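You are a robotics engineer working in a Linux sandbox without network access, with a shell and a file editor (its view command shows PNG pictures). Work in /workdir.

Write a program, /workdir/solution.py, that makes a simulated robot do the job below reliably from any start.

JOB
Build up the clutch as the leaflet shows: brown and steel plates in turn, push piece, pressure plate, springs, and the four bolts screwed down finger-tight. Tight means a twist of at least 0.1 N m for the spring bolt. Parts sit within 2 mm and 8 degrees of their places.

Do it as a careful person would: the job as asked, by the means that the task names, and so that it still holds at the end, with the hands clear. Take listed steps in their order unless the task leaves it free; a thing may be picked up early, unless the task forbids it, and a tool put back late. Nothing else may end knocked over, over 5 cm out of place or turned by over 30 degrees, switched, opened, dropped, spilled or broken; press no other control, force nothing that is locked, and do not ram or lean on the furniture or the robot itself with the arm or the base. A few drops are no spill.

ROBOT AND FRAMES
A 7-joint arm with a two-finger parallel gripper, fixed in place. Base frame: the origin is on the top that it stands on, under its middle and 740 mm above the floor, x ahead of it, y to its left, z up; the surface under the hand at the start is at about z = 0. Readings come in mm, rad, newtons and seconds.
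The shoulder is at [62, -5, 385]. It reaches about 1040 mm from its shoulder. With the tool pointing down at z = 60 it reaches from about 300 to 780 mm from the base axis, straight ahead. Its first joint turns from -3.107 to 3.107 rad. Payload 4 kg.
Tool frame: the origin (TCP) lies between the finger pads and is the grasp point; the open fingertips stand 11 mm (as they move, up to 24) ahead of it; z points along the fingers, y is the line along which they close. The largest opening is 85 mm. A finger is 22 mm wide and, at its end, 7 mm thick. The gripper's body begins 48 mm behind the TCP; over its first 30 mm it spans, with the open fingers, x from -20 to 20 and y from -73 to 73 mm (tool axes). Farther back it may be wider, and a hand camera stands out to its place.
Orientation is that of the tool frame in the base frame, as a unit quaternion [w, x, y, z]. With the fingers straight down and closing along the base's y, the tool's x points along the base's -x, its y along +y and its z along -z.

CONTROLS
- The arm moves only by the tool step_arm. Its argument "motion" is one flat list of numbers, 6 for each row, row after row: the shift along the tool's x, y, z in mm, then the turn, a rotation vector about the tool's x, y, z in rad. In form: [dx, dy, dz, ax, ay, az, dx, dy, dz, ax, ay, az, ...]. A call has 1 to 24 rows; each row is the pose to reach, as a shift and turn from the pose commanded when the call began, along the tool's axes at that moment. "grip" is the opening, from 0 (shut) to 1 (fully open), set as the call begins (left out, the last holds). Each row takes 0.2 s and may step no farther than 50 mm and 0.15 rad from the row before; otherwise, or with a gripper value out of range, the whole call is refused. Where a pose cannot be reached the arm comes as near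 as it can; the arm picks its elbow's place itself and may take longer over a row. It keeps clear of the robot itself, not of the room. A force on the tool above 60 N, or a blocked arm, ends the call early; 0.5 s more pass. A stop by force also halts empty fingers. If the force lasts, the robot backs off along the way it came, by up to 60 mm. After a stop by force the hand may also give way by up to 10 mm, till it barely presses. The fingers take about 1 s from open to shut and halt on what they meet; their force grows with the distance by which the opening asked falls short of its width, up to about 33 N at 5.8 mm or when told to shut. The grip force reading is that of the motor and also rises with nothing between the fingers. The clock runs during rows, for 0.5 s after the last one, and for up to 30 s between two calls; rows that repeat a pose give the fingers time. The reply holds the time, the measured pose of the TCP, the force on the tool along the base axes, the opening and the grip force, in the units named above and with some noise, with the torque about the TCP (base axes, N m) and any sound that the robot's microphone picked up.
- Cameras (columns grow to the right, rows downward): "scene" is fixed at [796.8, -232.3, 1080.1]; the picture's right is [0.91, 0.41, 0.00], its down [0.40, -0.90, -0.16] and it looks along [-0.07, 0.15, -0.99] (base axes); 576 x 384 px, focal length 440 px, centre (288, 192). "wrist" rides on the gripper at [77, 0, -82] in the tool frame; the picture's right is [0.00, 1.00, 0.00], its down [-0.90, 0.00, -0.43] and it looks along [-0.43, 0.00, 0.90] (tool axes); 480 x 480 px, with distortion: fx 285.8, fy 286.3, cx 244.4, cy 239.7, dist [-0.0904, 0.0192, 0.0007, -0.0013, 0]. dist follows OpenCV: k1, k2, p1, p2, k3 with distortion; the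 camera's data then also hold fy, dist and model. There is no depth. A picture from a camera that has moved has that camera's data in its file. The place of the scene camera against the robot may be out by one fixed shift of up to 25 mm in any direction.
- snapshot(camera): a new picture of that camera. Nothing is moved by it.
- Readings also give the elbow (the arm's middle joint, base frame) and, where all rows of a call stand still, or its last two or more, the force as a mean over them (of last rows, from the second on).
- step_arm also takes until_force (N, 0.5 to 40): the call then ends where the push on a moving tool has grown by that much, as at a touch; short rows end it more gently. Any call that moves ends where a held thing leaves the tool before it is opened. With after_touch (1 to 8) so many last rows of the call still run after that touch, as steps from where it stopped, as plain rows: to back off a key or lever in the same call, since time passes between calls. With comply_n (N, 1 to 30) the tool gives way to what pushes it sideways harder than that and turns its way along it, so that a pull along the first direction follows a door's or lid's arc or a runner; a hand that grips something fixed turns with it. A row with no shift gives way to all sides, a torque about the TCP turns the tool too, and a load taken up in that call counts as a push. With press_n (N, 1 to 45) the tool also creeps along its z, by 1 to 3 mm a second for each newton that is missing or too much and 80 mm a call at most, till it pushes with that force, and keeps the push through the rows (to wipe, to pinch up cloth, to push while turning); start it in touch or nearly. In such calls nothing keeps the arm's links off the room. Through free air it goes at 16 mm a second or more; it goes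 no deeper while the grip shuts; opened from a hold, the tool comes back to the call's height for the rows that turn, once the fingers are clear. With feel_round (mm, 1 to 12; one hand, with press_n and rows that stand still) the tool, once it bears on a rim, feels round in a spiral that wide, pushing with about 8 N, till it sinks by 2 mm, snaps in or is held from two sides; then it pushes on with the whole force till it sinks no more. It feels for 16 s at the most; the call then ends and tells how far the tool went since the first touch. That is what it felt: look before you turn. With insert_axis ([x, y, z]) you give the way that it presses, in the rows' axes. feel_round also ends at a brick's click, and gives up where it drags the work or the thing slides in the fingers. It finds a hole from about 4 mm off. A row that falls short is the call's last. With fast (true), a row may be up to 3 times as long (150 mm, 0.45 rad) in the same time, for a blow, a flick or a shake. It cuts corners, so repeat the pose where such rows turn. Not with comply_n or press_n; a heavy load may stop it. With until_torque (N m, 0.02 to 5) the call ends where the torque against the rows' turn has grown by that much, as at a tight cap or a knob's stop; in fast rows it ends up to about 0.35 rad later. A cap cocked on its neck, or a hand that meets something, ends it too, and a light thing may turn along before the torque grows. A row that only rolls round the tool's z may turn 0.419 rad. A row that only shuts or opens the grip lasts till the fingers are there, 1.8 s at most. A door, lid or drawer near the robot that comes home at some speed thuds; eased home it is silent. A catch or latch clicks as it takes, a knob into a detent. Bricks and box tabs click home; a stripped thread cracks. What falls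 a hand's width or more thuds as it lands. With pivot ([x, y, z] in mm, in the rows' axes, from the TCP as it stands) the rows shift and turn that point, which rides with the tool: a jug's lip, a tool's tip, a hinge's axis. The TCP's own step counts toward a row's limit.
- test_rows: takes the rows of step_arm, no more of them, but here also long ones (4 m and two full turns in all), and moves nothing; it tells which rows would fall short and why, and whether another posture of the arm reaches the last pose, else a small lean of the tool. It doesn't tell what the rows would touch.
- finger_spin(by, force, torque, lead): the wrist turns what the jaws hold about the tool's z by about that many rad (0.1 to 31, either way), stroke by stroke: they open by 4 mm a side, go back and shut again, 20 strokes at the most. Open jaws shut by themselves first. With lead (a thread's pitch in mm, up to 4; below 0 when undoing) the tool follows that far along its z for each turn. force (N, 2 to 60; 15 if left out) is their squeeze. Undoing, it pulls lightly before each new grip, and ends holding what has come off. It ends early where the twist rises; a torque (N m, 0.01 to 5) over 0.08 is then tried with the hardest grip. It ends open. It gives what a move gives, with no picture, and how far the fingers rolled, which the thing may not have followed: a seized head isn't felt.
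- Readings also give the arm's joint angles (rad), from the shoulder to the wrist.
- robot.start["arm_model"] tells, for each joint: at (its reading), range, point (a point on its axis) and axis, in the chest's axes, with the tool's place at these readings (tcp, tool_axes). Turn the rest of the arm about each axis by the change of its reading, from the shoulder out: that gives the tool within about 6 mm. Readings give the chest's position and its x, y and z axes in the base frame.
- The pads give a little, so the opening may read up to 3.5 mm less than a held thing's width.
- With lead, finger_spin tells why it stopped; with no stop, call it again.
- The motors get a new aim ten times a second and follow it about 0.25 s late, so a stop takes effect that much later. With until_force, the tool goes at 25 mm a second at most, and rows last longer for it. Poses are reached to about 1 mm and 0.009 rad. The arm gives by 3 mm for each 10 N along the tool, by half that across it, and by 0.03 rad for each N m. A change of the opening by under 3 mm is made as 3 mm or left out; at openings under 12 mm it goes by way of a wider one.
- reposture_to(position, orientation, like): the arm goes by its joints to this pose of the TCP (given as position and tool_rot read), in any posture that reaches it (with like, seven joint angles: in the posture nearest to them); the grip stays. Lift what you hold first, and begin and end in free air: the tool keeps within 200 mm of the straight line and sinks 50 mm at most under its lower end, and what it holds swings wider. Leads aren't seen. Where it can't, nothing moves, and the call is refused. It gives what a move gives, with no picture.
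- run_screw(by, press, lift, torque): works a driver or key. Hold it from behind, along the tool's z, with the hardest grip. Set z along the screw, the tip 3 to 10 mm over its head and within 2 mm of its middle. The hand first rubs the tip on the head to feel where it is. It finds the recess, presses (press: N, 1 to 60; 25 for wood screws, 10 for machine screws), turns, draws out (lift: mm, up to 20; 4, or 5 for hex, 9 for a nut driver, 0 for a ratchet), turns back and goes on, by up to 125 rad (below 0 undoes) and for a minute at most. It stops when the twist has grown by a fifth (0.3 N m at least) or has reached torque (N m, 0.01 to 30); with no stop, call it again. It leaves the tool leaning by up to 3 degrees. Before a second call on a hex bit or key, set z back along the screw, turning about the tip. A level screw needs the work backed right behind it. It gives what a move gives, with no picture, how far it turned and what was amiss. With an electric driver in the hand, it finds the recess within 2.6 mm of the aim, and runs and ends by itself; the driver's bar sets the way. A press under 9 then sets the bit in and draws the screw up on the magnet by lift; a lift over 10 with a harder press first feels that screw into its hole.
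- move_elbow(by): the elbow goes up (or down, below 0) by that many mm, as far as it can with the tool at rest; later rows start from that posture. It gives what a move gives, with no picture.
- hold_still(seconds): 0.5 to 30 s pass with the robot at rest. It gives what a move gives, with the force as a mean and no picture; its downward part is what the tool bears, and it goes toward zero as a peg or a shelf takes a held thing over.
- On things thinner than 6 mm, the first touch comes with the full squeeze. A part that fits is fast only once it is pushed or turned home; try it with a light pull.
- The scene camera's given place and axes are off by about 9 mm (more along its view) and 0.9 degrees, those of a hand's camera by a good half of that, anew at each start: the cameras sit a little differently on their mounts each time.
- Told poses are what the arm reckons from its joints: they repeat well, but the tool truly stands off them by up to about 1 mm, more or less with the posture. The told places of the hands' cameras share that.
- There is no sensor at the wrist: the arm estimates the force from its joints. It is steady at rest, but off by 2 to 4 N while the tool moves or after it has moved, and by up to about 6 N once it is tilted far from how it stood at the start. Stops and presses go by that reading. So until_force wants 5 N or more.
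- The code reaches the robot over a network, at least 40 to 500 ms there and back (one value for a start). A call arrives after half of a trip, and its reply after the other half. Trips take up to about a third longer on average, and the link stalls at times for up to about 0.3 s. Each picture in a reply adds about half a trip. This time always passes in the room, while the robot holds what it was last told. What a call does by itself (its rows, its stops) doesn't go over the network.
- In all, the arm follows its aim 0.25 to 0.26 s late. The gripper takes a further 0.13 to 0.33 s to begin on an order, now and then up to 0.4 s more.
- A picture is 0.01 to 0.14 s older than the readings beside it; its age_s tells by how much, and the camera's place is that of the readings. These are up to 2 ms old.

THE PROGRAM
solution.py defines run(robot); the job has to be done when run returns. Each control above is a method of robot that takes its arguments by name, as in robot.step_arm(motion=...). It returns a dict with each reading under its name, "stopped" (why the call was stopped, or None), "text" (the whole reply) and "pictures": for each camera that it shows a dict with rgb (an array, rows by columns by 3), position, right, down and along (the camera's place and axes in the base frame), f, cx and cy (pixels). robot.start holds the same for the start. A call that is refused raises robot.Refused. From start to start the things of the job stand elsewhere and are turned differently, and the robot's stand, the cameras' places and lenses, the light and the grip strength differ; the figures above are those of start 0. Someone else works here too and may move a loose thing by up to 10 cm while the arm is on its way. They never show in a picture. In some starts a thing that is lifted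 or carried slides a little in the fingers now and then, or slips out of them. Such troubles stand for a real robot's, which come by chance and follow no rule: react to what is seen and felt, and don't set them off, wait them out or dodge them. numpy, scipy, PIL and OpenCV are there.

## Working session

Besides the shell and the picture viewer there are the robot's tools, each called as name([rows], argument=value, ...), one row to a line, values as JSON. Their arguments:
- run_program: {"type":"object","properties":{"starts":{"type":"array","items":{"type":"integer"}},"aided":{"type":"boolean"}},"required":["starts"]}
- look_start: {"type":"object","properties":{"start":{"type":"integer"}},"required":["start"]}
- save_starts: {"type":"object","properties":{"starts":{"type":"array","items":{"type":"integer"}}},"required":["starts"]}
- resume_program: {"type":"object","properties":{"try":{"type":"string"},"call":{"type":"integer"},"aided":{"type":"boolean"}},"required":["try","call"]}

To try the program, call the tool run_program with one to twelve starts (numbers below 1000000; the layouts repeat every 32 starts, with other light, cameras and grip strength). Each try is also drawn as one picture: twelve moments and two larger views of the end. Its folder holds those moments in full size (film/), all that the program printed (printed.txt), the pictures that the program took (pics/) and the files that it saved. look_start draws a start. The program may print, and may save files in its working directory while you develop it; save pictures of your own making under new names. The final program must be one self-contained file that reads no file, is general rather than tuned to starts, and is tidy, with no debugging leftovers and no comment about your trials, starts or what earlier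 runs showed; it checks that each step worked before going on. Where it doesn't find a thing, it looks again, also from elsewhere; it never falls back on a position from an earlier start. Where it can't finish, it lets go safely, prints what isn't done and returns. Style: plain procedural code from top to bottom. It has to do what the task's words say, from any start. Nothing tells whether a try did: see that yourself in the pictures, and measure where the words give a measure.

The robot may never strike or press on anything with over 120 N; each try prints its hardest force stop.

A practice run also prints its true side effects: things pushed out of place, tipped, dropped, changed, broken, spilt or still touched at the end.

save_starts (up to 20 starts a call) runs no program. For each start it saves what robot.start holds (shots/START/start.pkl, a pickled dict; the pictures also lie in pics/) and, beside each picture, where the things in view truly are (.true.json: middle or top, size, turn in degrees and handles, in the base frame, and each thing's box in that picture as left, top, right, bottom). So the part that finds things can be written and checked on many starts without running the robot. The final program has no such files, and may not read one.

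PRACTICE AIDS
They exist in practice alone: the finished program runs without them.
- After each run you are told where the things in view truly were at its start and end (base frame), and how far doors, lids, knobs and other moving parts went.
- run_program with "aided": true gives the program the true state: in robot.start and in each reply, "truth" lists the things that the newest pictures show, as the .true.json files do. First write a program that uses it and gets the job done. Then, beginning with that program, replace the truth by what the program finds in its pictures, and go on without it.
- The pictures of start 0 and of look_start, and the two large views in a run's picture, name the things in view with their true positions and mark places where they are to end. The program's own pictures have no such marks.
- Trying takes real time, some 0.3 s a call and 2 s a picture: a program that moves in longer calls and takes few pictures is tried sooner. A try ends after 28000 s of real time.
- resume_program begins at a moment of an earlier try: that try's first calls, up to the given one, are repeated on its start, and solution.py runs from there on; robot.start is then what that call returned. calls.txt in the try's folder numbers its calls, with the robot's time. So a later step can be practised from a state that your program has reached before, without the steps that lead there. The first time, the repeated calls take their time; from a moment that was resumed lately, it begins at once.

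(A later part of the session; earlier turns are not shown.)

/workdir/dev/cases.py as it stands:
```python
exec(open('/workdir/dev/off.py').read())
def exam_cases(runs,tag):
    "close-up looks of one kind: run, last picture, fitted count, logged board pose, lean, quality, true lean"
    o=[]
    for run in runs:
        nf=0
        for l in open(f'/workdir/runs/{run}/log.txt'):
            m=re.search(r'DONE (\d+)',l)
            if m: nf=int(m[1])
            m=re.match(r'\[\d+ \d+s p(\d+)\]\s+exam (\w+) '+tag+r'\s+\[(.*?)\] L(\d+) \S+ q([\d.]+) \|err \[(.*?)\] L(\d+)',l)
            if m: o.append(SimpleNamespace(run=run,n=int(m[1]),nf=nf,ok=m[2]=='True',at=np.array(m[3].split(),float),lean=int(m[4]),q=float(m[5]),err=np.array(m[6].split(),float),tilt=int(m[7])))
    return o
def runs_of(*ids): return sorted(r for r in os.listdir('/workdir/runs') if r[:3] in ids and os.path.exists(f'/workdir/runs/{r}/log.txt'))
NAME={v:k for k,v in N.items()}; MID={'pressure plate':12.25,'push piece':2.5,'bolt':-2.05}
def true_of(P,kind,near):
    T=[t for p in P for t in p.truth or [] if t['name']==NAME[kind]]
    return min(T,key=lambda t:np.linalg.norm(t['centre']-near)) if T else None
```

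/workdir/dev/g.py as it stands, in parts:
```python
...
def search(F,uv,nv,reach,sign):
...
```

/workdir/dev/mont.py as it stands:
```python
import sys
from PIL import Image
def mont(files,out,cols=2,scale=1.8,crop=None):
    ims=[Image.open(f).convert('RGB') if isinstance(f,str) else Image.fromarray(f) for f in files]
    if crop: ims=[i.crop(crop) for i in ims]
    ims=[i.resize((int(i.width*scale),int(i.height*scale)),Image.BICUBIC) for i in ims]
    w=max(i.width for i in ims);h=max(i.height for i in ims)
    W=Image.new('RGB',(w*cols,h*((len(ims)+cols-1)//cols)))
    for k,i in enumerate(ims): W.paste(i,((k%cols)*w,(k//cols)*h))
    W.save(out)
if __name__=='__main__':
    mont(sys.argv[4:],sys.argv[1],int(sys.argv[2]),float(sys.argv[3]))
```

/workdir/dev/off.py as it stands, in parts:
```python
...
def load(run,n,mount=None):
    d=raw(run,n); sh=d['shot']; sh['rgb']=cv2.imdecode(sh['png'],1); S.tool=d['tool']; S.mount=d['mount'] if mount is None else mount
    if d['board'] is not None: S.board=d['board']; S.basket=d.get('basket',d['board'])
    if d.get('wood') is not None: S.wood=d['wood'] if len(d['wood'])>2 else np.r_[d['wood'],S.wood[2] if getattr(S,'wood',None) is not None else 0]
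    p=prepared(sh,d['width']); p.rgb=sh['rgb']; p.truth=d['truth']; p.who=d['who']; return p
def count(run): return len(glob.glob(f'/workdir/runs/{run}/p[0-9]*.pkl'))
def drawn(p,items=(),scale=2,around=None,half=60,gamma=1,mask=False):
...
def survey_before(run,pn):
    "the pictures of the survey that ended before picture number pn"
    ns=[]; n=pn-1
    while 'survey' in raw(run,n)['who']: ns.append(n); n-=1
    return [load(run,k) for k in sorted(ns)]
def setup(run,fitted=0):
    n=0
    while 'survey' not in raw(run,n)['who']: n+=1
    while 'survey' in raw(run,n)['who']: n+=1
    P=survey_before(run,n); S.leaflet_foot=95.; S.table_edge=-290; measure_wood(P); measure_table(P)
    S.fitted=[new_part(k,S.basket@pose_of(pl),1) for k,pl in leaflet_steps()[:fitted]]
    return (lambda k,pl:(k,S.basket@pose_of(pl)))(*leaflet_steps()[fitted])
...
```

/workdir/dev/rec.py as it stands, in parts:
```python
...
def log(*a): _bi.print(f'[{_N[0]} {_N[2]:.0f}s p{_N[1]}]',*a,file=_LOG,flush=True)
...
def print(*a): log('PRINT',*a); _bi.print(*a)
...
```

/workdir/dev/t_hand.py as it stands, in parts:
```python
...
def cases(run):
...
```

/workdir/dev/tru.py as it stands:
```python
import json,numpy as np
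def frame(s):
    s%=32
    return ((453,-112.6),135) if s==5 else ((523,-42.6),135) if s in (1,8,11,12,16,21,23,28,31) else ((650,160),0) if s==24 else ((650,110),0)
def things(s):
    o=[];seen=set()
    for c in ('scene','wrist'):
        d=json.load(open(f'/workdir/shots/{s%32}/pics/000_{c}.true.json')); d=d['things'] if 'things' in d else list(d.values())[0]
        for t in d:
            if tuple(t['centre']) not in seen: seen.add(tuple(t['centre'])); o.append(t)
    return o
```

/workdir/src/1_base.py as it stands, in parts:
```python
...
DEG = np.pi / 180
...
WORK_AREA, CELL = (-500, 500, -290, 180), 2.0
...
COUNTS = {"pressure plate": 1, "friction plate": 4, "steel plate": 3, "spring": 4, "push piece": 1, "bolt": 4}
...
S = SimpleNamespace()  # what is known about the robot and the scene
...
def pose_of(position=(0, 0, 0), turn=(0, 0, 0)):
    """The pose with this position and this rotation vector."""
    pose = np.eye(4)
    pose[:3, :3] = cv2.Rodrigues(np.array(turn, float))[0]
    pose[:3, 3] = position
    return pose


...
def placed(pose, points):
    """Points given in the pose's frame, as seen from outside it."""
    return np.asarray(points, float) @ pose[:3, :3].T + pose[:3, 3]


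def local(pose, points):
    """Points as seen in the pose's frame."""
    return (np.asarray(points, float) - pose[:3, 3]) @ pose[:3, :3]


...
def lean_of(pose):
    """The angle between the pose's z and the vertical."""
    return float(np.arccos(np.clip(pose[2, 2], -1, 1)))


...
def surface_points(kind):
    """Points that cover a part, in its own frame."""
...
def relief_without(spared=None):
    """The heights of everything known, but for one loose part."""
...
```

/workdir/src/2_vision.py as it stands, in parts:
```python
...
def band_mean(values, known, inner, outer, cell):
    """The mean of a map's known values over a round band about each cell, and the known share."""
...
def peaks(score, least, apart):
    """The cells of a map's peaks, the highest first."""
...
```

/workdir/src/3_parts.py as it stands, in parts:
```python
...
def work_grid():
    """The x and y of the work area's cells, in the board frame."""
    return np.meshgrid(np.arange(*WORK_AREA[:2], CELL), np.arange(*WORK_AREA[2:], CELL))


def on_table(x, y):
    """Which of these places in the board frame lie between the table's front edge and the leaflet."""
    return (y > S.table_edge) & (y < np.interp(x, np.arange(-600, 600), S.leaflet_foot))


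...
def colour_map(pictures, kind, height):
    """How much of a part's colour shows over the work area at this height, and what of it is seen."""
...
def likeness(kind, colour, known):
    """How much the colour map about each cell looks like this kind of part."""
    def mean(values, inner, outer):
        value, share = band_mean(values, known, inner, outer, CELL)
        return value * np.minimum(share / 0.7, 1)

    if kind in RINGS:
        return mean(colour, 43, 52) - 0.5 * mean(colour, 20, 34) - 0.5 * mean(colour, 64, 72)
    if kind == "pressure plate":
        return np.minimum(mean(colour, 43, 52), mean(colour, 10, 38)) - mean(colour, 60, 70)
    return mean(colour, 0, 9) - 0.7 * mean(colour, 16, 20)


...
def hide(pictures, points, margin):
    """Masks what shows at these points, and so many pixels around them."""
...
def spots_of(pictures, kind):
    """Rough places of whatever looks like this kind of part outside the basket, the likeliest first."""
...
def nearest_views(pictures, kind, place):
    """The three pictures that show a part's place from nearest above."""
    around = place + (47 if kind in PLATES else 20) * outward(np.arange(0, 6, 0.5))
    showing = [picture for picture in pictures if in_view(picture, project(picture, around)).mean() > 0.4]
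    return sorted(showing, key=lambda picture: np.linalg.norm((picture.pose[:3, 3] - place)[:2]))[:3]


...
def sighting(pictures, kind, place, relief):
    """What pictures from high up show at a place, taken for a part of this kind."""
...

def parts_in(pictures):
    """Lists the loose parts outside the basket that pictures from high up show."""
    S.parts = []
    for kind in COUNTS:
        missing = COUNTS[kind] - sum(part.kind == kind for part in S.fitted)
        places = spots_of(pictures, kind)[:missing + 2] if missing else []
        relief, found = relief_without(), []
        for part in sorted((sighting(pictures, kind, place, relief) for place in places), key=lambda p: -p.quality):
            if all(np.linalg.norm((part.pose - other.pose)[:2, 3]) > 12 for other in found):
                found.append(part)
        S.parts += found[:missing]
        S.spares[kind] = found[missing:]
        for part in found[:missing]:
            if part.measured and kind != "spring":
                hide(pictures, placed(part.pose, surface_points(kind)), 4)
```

```bash
cd /workdir; export OMP_NUM_THREADS=1; cat > /tmp/a.py <<'E'
exec(open('/workdir/dev/cases.py').read())
run='032_start143'; setup(run); print('edge',S.table_edge,'wood',S.wood)
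P=survey_before(run,21)
x,y=work_grid(); ims=[]
def crop(m): return cv2.resize(np.flipud((255*np.clip(m,0,1)).astype(np.uint8))[-70:,100:400],None,fx=3,fy=3,interpolation=cv2.INTER_NEAREST)
(grey,known),(blue,_)=(colour_map(P,k,0) for k in('steel plate','spring'))
ims.append(np.dstack([crop(grey),crop(blue),crop(~known*1.)]))
for h in (4,14):
    c,k=colour_map(P,'bolt',h); ims.append(np.dstack([crop(c),crop(likeness('bolt',c,k)),crop(~k*.6)]))
t=np.array([565,-151,11.]); V=nearest_views(P,'bolt',t)
row=np.hstack([drawn(v,[],4,t,37.5) for v in V]); ims.append(row)
from PIL import Image; Image.fromarray(np.vstack([i[:,:900] for i in ims])).save('/workdir/v/a.png')
print([local(S.board,v.pose[:3,3]).round() for v in V])
for r in sorted(glob.glob('/workdir/runs/03[2]_start*')+glob.glob('/workdir/runs/029_start*')):
    setup(os.path.basename(r)); print(r[-3:],S.table_edge,end='; ')
E
python3 /tmp/a.py
```

```text
edge -269.0 wood [ 0.12 -0.28  5.37]
[array([-116., -197.,  326.]), array([  49., -195.,  326.]), array([ 150., -187.,  329.])]
124 -269.0; t37 -267.0; t48 -267.0; t89 -267.0; t92 -269.0; t94 -267.0; 140 -269.0; 141 -267.0; 142 -267.0; 143 -269.0; 145 -267.0; 146 -267.0; 147 -267.0; 148 -267.0; 149 -267.0; 167 -269.0; 
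```

View /workdir/v/a.png

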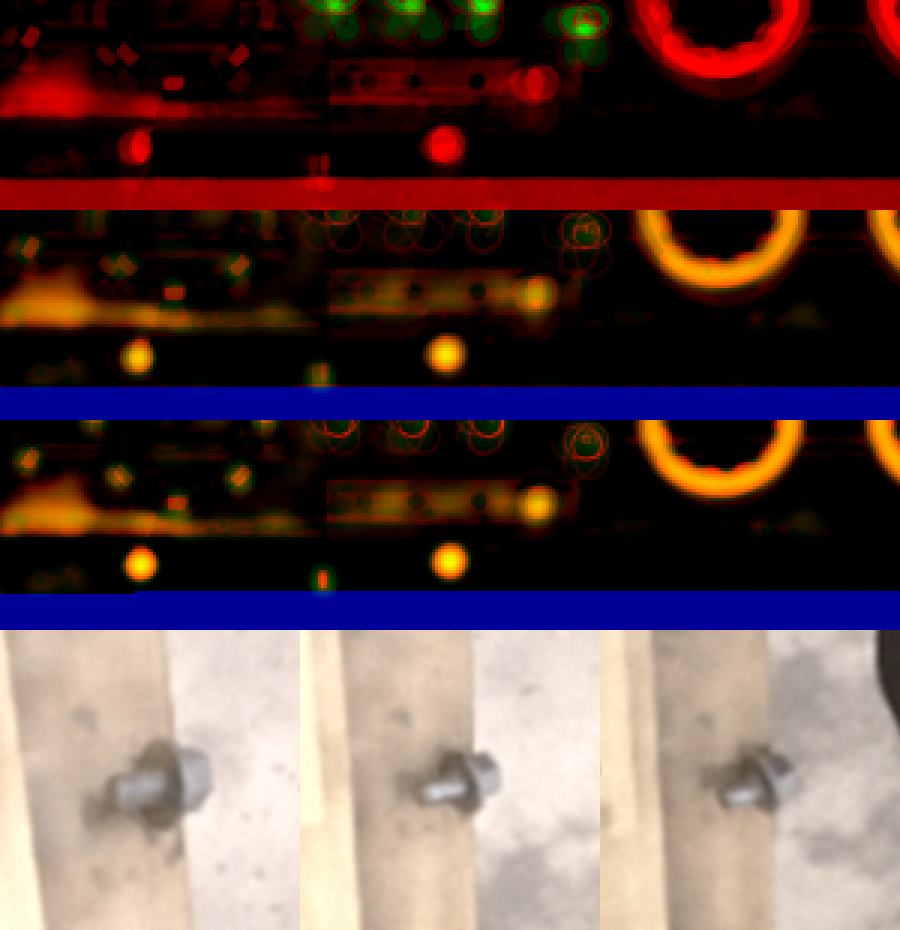

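```bash
cd /workdir; export OMP_NUM_THREADS=1; cat > /tmp/a.py <<'E'
exec(open('/workdir/dev/cases.py').read())
run='032_start143'; setup(run,16); x,y=work_grid()
for pn in (21,169,190,211):
    P=survey_before(run,pn); S.parts=[]
    sc=np.array([likeness('bolt',c,k&(np.hypot(x,y)>78))*on_table(x,y+12) for c,k in (colour_map(P,'bolt',h) for h in (4,14,24,34))])
    near=np.hypot(x+85,y+261)<12; print(pn,'true likeness',[round(float(s[near].max()),2) for s in sc],'peaks',[(int(x[c]),int(y[c]),round(float(sc.max(0)[c]),2)) for c in peaks(sc.max(0),.2,9)] if pn>21 else '')
    c=np.unravel_index((sc.max(0)*near).argmax(),x.shape); t=time.process_time()
    p=sighting(P,'bolt',placed(S.board,(x[c],y[c],14)),relief_without()); print('   ',x[c],y[c],local(S.board,p.pose[:3,3]),round(lean_of(p.pose)/DEG),round(p.quality,2),round(time.process_time()-t,1))
E
python3 /tmp/a.py; grep -B3 -A9 "lower False" runs/032_start142/log.txt | cut -c1-130 | head -22; echo; grep -h -E "exam (True|False) bolt" runs/0[12][0-9]_start*/log.txt runs/032*/log.txt | tr -d '[]' | awk '{x=$7;y=$8;z=$9; if (x*x+y*y<3600 && z>60) print $5, $(10), $12}' | sort -k3 | awk '{printf "%s %s %s; ",substr($1,1,1),$2,$3}'
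```

```text
21 true likeness [0.31, 0.32, 0.3, 0.22] peaks 
    -86.0 -262.0 [ -85.68 -261.66   11.65] 115 0.63 1.5
169 true likeness [0.26, 0.3, 0.28, 0.21] peaks [(-252, -216, 0.51), (-204, -220, 0.51), (-290, -218, 0.47), (-326, -220, 0.45), (-270, -218, 0.44), (-182, -222, 0.36), (-282, -200, 0.36), (-320, -198, 0.34), (-360, -220, 0.33), (-262, -200, 0.32), (-374, -204, 0.31), (-86, -262, 0.3)]
    -86.0 -262.0 [ -85.64 -262.08   10.8 ] 115 0.55 2.8
190 true likeness [0.26, 0.29, 0.31, 0.25] peaks [(-196, -220, 0.51), (-254, -216, 0.48), (38, -206, 0.46), (-178, -222, 0.44), (-272, -218, 0.42), (74, -206, 0.39), (-290, -216, 0.36), (390, -206, 0.36), (-40, -204, 0.35), (-328, -224, 0.32), (-286, -198, 0.32), (-86, -258, 0.31)]
    -86.0 -258.0 [ -85.09 -262.45   10.22] 115 0.56 2.7
211 true likeness [0.38, 0.37, 0.36, 0.24] peaks [(36, -204, 0.55), (74, -206, 0.47), (376, -198, 0.42), (396, -208, 0.4), (346, -200, 0.39), (362, -210, 0.38), (-86, -266, 0.38), (-38, -204, 0.35), (-194, -220, 0.35), (-256, -216, 0.33), (2, -204, 0.31), (236, -218, 0.29)]
    -86.0 -266.0 [ -85.49 -262.     10.52] 112 0.67 1.7
[643 1124s p160]  exam True bolt [  23.2 -242.1   14.6] L0 y-10 q0.66
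[643 1124s p160]  plan direct 0.3+0.3 w13/21 tilt 0->0 to [ 18.   18.  106.3] L0
[654 1144s p161]   close True w 13.2 bolt [  23.5 -241.8   14.6] L0 y-10 q0.82
[662 1159s p161]   lower False 4.0
[669 1176s p161] STOP step_arm feel_in<g<lower<g stopped in row 2: it sank and bears again, or is held from two sides; the command
[669 1176s p161]   FEEL_IN [667.7 128.1 136.6]
[669 1176s p161]   lower False 3.4
[677 1193s p161] STOP step_arm feel_in<g<lower<g stopped in row 2: it sank and bears again, or is held from two sides; the command
[677 1193s p161]   FEEL_IN [667.9 128.4 136.2]
[677 1193s p161]   lower True 3.0
[680 1272s p161]   SCREWED True False [ 18.67  18.46 106.43]
[691 1403s p161]   SCREWED True False [ 18.    18.   101.95]
[701 1427s p161]   SCREWED True True [ 18.    18.   101.86]
[701 1427s p161] DONE 14 bolt
[710 1439s p164]  exam True bolt [ -39.6 -249.2   14.8] L0 y22 q0.64
[712 1444s p165]  plan direct 0.2+0.2 w13/21 tilt 0->0 to [-18.  -18.  106.3] L0

F L0 q0.23; F L0 q0.27; F L0 q0.31; F L0 q0.32; F L0 q0.33; F L0 q0.33; F L0 q0.34; F L0 q0.34; F L0 q0.35; F L0 q0.35; F L85 q0.35; F L0 q0.36; F L0 q0.36; F L0 q0.37; F L0 q0.38; F L0 q0.38; F L0 q0.38; F L0 q0.38; F L0 q0.40; F L0 q0.40; F L0 q0.40; F L0 q0.41; F L0 q0.41; T L0 q0.46; T L0 q0.46; T L85 q0.46; T L0 q0.47; T L0 q0.48; T L0 q0.49; T L0 q0.49; T L6 q0.49; T L0 q0.50; T L0 q0.50; T L9 q0.50; T L0 q0.51; T L12 q0.51; T L0 q0.52; T L20 q0.52; T L21 q0.52; T L15 q0.53; T L18 q0.53; T L18 q0.53; T L20 q0.53; T L20 q0.53; T L0 q0.54; T L21 q0.54; T L15 q0.55; T L22 q0.55; T L29 q0.56; T L26 q0.57; T L0 q0.58; T L0 q0.58; T L20 q0.58; T L23 q0.58; T L0 q0.59; T L17 q0.61; T L0 q0.62; T L0 q0.64; T L0 q0.65; T L0 q0.66; T L0 q0.68; T L0 q0.70; T L0 q0.72; T L0 q0.73; T L0 q0.73; T L0 q0.73; T L0 q0.77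; T L0 q0.77; 
```

```bash
cd /workdir; export OMP_NUM_THREADS=1; cat > dev/t_lk.py <<'E'
exec(open('/workdir/dev/cases.py').read())
x,y=work_grid(); R={k:[] for k in('bolt','spring','push piece')}
for d in sorted(sum((glob.glob(f'/workdir/runs/{r}_start*') for r in sys.argv[1:]),[])):
    run=os.path.basename(d); setup(run); L=open(d+'/log.txt').read()
    m=re.search(r'p(\d+)\] SURVEY (.*)',L); P=survey_before(run,int(m[1]))
    E=re.findall(r'(\w\w)\((-?\d+),(-?\d+),(-?\d+)(?: L(\d+))?(?: q([\d.]+))?\)',m[2])
    for k,a,b,z,l,q in E:
        kind={'pr':'pressure plate','st':'steel plate'}.get(k)
        if kind: hide(P,placed(S.board@pose_of((int(a),int(b),int(z))),surface_points(kind)),4)
    for kind in R:
        T=[(int(a),int(b)) for k,a,b,z,l,q in E if k==kind[:2] and (not q or float(q)>.45)]
        if kind=='bolt' and run=='032_start143': T.append((-85,-261))
        maps=[colour_map(P,kind,h) for h in (4,14,24,34)]; row=[run]
        for n in (0,21,31):
            sc=np.max([likeness(kind,cv2.morphologyEx(c,cv2.MORPH_TOPHAT,np.ones((1,n),np.uint8)) if n else c,k&(np.hypot(x,y)>78))*on_table(x,y+12) for c,k in maps],axis=0)
            D=[np.hypot(x-a,y-b) for a,b in T]; lo=min(sc[e<9].max() for e in D); far=sc*(np.min(D,axis=0)>22)
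            row.append((round(float(lo),2),round(float(far.max()),2),len(peaks(far,lo,9))))
        R[kind].append(row)
for kind in R:
    A=np.array([r[1:] for r in R[kind]]); print(kind,len(A),'min true',A[...,0].min(0),'median true',np.median(A[...,0],0),'max false',A[...,1].max(0),'median false',np.median(A[...,1],0),'outranking',A[...,2].max(0))
    for r in R[kind]:
        if any(v[2] or v[0]<.4 for v in r[1:]): print('   ',*r)
E
timeout 570 python3 dev/t_lk.py 025 029 032
```

```text
bolt 27 min true [0.22 0.22 0.22] median true [0.95 0.93 0.95] max false [0.95 0.95 0.95] median false [0.48 0.47 0.47] outranking [12. 12. 12.]
    025_start47 (0.35, 0.49, 12) (0.35, 0.49, 12) (0.35, 0.49, 12)
    025_start54 (0.31, 0.45, 12) (0.31, 0.45, 12) (0.31, 0.45, 12)
    025_start62 (0.22, 0.95, 12) (0.22, 0.95, 12) (0.22, 0.95, 12)
    032_start143 (0.32, 0.55, 12) (0.32, 0.44, 12) (0.32, 0.44, 12)
spring 27 min true [0.76 0.76 0.76] median true [0.82 0.81 0.82] max false [0.15 0.15 0.15] median false [0.06 0.05 0.06] outranking [0. 0. 0.]
push piece 27 min true [0.47 0.47 0.47] median true [0.55 0.55 0.55] max false [0.08 0.08 0.08] median false [0.06 0.04 0.06] outranking [0. 0. 0.]
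```

```bash
cd /workdir; export OMP_NUM_THREADS=1; cat > dev/t_lk0.py <<'E'
exec(open('/workdir/dev/cases.py').read())
x,y=work_grid(); O=[]; _on=on_table
for d in sorted(sum((glob.glob(f'/workdir/runs/{r}_start*') for r in sys.argv[1:]),[])):
    run=os.path.basename(d); on_table=_on; setup(run); L=open(d+'/log.txt').read()
    m=re.search(r'p(\d+)\] SURVEY (.*)',L); P=survey_before(run,int(m[1]))
    E=re.findall(r'(\w\w)\((-?\d+),(-?\d+),(-?\d+)(?: L(\d+))?(?: q([\d.]+))?\)',m[2])
    for k,a,b,z,l,q in E:
        kind={'pr':'pressure plate','st':'steel plate','fr':'friction plate','pu':'push piece'}.get(k)
        if kind: hide(P,placed(S.board@pose_of((int(a),int(b),int(z))),surface_points(kind)),4)
    T=[(int(a),int(b)) for k,a,b,z,l,q in E if k=='bo' and (not q or float(q)>.45)]
    if run=='032_start143': T.append((-85,-261))
    A=[colour_map(P,'bolt',h) for h in (4,14,24,34)]; ok=on_table(x,y+12); edge=S.table_edge
    S.table_edge=-999; B=[colour_map(P,'bolt',h) for h in (4,14,24,34)]
    O.append((run,T,A,B,ok,edge))
pickle.dump(O,open('/tmp/lk.pkl','wb'))
E
timeout 500 python3 dev/t_lk0.py 025 029 032; cat > dev/t_lk.py <<'E'
exec(open('/workdir/dev/off.py').read())
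x,y=work_grid(); O=pickle.load(open('/tmp/lk.pkl','rb'))
def lk(c,k,n,r,full,w=.7):
    if n: c=cv2.morphologyEx(c,cv2.MORPH_TOPHAT,np.ones((1,n),np.uint8))
    def mean(i,o):
        v,s=band_mean(c,k,i,o,CELL); return v*np.minimum(s/full,1)
    return mean(0,r)-w*mean(16,20)
for mask,n,r,full in [(1,0,9,.7),(0,0,9,.7),(0,25,9,.7),(1,25,9,.7),(1,25,6,.7),(1,25,5,.5),(0,25,6,.7),(0,25,5,.7),(0,0,6,.7)]:
    R=[]
    for run,T,A,B,ok,edge in O:
        if len(T)<4: continue
        sc=np.max([lk(c,k&(np.hypot(x,y)>78),n,r,full)*ok for c,k in (A if mask else B)],axis=0)
        D=[np.hypot(x-a,y-b) for a,b in T]; lo=min(sc[e<9].max() for e in D); far=sc*(np.min(D,axis=0)>22)
        R.append((lo,far.max(),len(peaks(far,lo,9)),len(peaks(far,.2,9)),run[9:]))
    R.sort(); print((mask,n,r,full),len(R),'false med/max %.2f %.2f'%(np.median([r[1] for r in R]),max(r[1] for r in R)),'n>.2',np.mean([r[3] for r in R]).round(1),[f'{r[4]}:{r[0]:.2f}/{r[1]:.2f}#{r[2]}' for r in R[:5]])
print([(o[0],o[1]) for o in O if len(o[1])<4 or o[0][9:] in('47','54','62')])
E
python3 dev/t_lk.py
```

```text
(1, 0, 9, 0.7) 27 false med/max 0.22 0.95 n>.2 1.6 ['62:0.22/0.95#1', '54:0.31/0.33#1', '143:0.32/0.55#6', '47:0.35/0.20#0', '167:0.48/0.25#0']
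(0, 0, 9, 0.7) 27 false med/max 0.54 0.95 n>.2 12.0 ['62:0.22/0.95#12', '143:0.38/0.55#12', '54:0.40/0.48#8', '47:0.40/0.59#12', '167:0.45/0.48#1']
(0, 25, 9, 0.7) 27 false med/max 0.22 0.95 n>.2 1.3 ['62:0.22/0.95#1', '54:0.26/0.21#0', '47:0.29/0.20#0', '143:0.32/0.34#1', '167:0.47/0.25#0']
(1, 25, 9, 0.7) 27 false med/max 0.22 0.95 n>.2 1.3 ['62:0.22/0.95#1', '54:0.31/0.21#0', '143:0.32/0.34#1', '47:0.35/0.20#0', '167:0.48/0.25#0']
(1, 25, 6, 0.7) 27 false med/max 0.33 0.98 n>.2 6.2 ['62:0.32/0.98#1', '143:0.50/0.42#0', '54:0.52/0.32#0', '47:0.56/0.30#0', '167:0.65/0.39#0']
(1, 25, 5, 0.5) 27 false med/max 0.48 0.99 n>.2 11.5 ['62:0.48/0.99#1', '54:0.59/0.46#0', '143:0.62/0.47#0', '47:0.67/0.46#0', '167:0.73/0.54#0']
(0, 25, 6, 0.7) 27 false med/max 0.33 0.98 n>.2 6.2 ['62:0.32/0.98#1', '54:0.41/0.32#0', '143:0.49/0.42#0', '47:0.52/0.30#0', '167:0.64/0.39#0']
(0, 25, 5, 0.7) 27 false med/max 0.42 0.99 n>.2 11.0 ['62:0.41/0.99#1', '54:0.50/0.40#0', '143:0.61/0.45#0', '47:0.64/0.38#0', '167:0.73/0.47#0']
(0, 0, 6, 0.7) 27 false med/max 0.55 0.98 n>.2 12.0 ['62:0.32/0.98#12', '143:0.48/0.57#3', '47:0.49/0.61#12', '54:0.50/0.49#0', '167:0.58/0.48#0']
[('025_start47', [(-206, -247), (0, -245), (-85, -263), (60, -206)]), ('025_start54', [(-57, -249), (66, -234), (-209, -250), (17, -267)]), ('025_start62', [(182, -107), (91, 106), (-45, -248), (76, -240)])]
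```

```bash
cd /workdir; export OMP_NUM_THREADS=1; python3 - <<'E'
def sub(f,a,b):
    s=open(f).read(); assert s.count(a)==1,(f,a); open(f,'w').write(s.replace(a,b))
sub('src/3_parts.py','''    return mean(colour, 0, 9) - 0.7 * mean(colour, 16, 20)
''','''    if kind == "bolt":  # glare on the wood is grey too, but runs along the board
        colour = cv2.morphologyEx(colour, cv2.MORPH_TOPHAT, np.ones((1, 25), np.uint8))
    return mean(colour, 0, 6 if kind == "bolt" else 9) - 0.7 * mean(colour, 16, 20)
''')
sub('src/3_parts.py','''def parts_in(pictures):''','''def distinct(parts):
    """The parts, the clearest first, without those that are only a clearer one seen again."""
    kept = []
    for part in sorted(parts, key=lambda part: -part.quality):
        if all(np.linalg.norm((part.pose - other.pose)[:2, 3]) > 12 for other in kept):
            kept.append(part)
    return kept


def parts_in(pictures):''')
sub('src/3_parts.py','''        places = spots_of(pictures, kind)[:missing + 2] if missing else []
        relief, found = relief_without(), []
        for part in sorted((sighting(pictures, kind, place, relief) for place in places), key=lambda p: -p.quality):
            if all(np.linalg.norm((part.pose - other.pose)[:2, 3]) > 12 for other in found):
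                found.append(part)
        S.parts += found[:missing]
        S.spares[kind] = found[missing:]
''','''        relief, found = relief_without(), []
        for number, place in enumerate(spots_of(pictures, kind) if missing else ()):
            if number < missing + 2 or sum(part.measured for part in found) < missing:
                found = distinct(found + [sighting(pictures, kind, place, relief)])
        S.parts += found[:missing]
        S.spares[kind] = found[missing:missing + 2]
''')
E
cat > dev/t_sv2.py <<'E'
exec(open('/workdir/dev/cases.py').read())
# all surveys of the runs: what is found now, against what the log listed
for d in sorted(sum((glob.glob(f'/workdir/runs/{r}') for r in sys.argv[1:]),[])):
    run=os.path.basename(d); L=open(d+'/log.txt').read(); o=[]
    for m in list(re.finditer(r'p(\d+)\] SURVEY (.*)',L))[:4]:
        fitted=len(re.findall(r'\] DONE',L[:m.start()]))
        if fitted>16: continue
        setup(run,fitted); P=survey_before(run,int(m[1])); parts_in(P)
        want=COUNTS['bolt']-sum(p.kind=='bolt' for p in S.fitted)
        old=sum(1 for q in re.findall(r'bo\([^)]*?(?:q([\d.]+))?\)',m[2]) if not q or float(q)>.5)
        B=[p for p in S.parts if p.kind=='bolt']; n=sum(p.measured for p in B)
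        sp=max([p.quality for p in S.spares['bolt']]+[0])
        o.append(f"{n}/{want}(was {old}) q{min(p.quality for p in B) if B else 0:.2f} sp{sp:.2f}"+(' T' if any(map(teeters,B)) else ''))
    print(run,' | '.join(o),flush=True)
E
nohup python3 dev/t_sv2.py '032_*' '029_*' '025_*' > /tmp/sv2.txt 2>&1 &
sleep 575; cat /tmp/sv2.txt
```

```text
025_start39 4/4(was 4) q0.52 sp0.18
025_start47 4/4(was 4) q0.68 sp0.00
025_start50 4/4(was 4) q0.66 sp0.00
025_start51 4/4(was 4) q0.73 sp0.18
025_start53 4/4(was 4) q0.73 sp0.09
025_start54 4/4(was 4) q0.60 sp0.08
025_start55 4/4(was 4) q0.66 sp0.05 | 4/4(was 4) q0.67 sp0.06 | 4/4(was 4) q0.75 sp0.00 | 3/3(was 3) q0.74 sp0.00
025_start58 4/4(was 4) q0.72 sp0.09 | 4/4(was 4) q0.69 sp0.18 | 4/4(was 4) q0.66 sp0.13
025_start60 4/4(was 4) q0.73 sp0.09 T | 0/1(was 1) q0.00 sp0.00 | 0/1(was 1) q0.00 sp0.00 | 0/1(was 1) q0.00 sp0.00
025_start61 4/4(was 4) q0.78 sp0.00
025_start62 4/4(was 4) q0.68 sp0.20 T | 4/4(was 4) q0.69 sp0.16
029_start124 4/4(was 4) q0.66 sp0.15 T
029_start37 4/4(was 4) q0.73 sp0.31
029_start48 4/4(was 4) q0.73 sp0.21 | 4/4(was 4) q0.65 sp0.16 | 4/4(was 4) q0.68 sp0.00
029_start89 4/4(was 4) q0.73 sp0.19 T | 4/4(was 4) q0.74 sp0.19 | 3/3(was 3) q0.73 sp0.00 | 3/3(was 3) q0.76 sp0.00
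029_start92 4/4(was 4) q0.73 sp0.14 T
029_start94 4/4(was 4) q0.70 sp0.10 T
032_start140 4/4(was 4) q0.66 sp0.14 T | 4/4(was 4) q0.74 sp0.16 | 3/3(was 3) q0.66 sp0.00 | 2/2(was 2) q0.73 sp0.00
032_start141 4/4(was 4) q0.71 sp0.00 | 1/1(was 1) q0.82 sp0.00
```

```bash
sleep 240; tail -n +20 /tmp/sv2.txt; cd /workdir; grep -B1 -A4 STEADY runs/032_start140/log.txt | cut -c1-120 | head -4; grep -m1 exam runs/032_start140/log.txt
```

```text
032_start142 4/4(was 4) q0.62 sp0.00 | 4/4(was 4) q0.61 sp0.00 | 4/4(was 4) q0.62 sp0.00
032_start143 4/4(was 3) q0.61 sp0.10 | 4/4(was 3) q0.58 sp0.20 | 1/1(was 0) q0.55 sp0.14 | 1/1(was 0) q0.56 sp0.22
032_start145 4/4(was 4) q0.70 sp0.10
032_start146 4/4(was 4) q0.57 sp0.14 | 4/4(was 4) q0.66 sp0.14 | 4/4(was 4) q0.64 sp0.11 | 4/4(was 4) q0.69 sp0.15
032_start147 4/4(was 4) q0.64 sp0.00 | 4/4(was 4) q0.59 sp0.00
032_start148 4/4(was 4) q0.66 sp0.17 | 1/1(was 1) q0.74 sp0.00
032_start149 4/4(was 4) q0.79 sp0.14
[73 150s p27]  exam True bolt [ 94.  -79.4  26.6] L0 y-8 q0.56
[73 150s p27] STEADY True
[79 167s p27]   short 9.5
[80 168s p27] cal [523.76 -42.05  -0.45] 134.98 mount [2.63 0.92 7.2 ] [0.02 0.3  0.13]
[45 108s p23]  exam True bolt [  67.9 -223.7   28.8] L6 y5 q0.69
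```

```bash
cd /workdir; export OMP_NUM_THREADS=1; tail -1 /tmp/sv2.txt; ls runs | grep -E "^02[2-8]" | tr '\n' ' '; sed -i 's/\[:4\]:$/[-2:]:/' dev/t_sv2.py; timeout 560 python3 dev/t_sv2.py '024_*' '027_*' '028_*' '023_*'
```

```text
032_start149 4/4(was 4) q0.79 sp0.14
022_start0 022_start1 022_start1027 022_start1028 022_start1032 022_start1034 022_start1035 022_start16 022_start2 022_start27 023_start1029 023_start1032 023_start1034 023_start1038 023_start1040 023_start1041 023_start1044 023_start1049 023_start1055 024_start2016 024_start2017 024_start2019 024_start2021 024_start2028 024_start2040 025_start39 025_start47 025_start50 025_start51 025_start53 025_start54 025_start55 025_start58 025_start60 025_start61 025_start62 023_start1029 4/4(was 4) q0.66 sp0.16 | 4/4(was 4) q0.67 sp0.47
023_start1032 4/4(was 4) q0.80 sp0.09 | 3/3(was 3) q0.72 sp0.00 T
023_start1034 4/4(was 4) q0.70 sp0.14 | 4/4(was 4) q0.76 sp0.21
023_start1038 4/4(was 4) q0.61 sp0.17 | 4/4(was 4) q0.64 sp0.00
023_start1040 2/2(was 2) q0.72 sp0.37 | 1/1(was 1) q0.79 sp0.38
023_start1041 4/4(was 4) q0.75 sp0.15 | 4/4(was 4) q0.74 sp0.00
023_start1044 4/4(was 3) q0.76 sp0.13 | 4/4(was 4) q0.75 sp0.11
023_start1049 4/4(was 4) q0.79 sp0.00 T | 4/4(was 4) q0.80 sp0.00 T
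023_start1055 4/4(was 4) q0.68 sp0.13 | 4/4(was 4) q0.58 sp0.13
024_start2016 4/4(was 4) q0.74 sp0.00 | 3/3(was 3) q0.79 sp0.00
024_start2017 4/4(was 4) q0.67 sp0.16 | 4/4(was 4) q0.74 sp0.00
024_start2019 4/4(was 4) q0.65 sp0.11 | 3/3(was 3) q0.77 sp0.00
024_start2021 4/4(was 4) q0.71 sp0.43 | 3/3(was 3) q0.70 sp0.47
024_start2028 3/3(was 3) q0.61 sp0.00 | 1/1(was 1) q0.56 sp0.00
024_start2040 4/4(was 4) q0.69 sp0.14 | 3/3(was 3) q0.71 sp0.00
```

```bash
cd /workdir; tail -1 /tmp/sv2.txt; pgrep -f t_sv2; cp -r src bak/src_g; cat src/[0-9]_*.py > solution.py; python3 -m py_compile solution.py && echo ok; awk 'length>116' solution.py | wc -l; md5sum solution.py
```

```text
032_start167 4/4(was 4) q0.65 sp0.19
ok
0
99a619328bb056772a2a464cb3b1a8aa  solution.py
```

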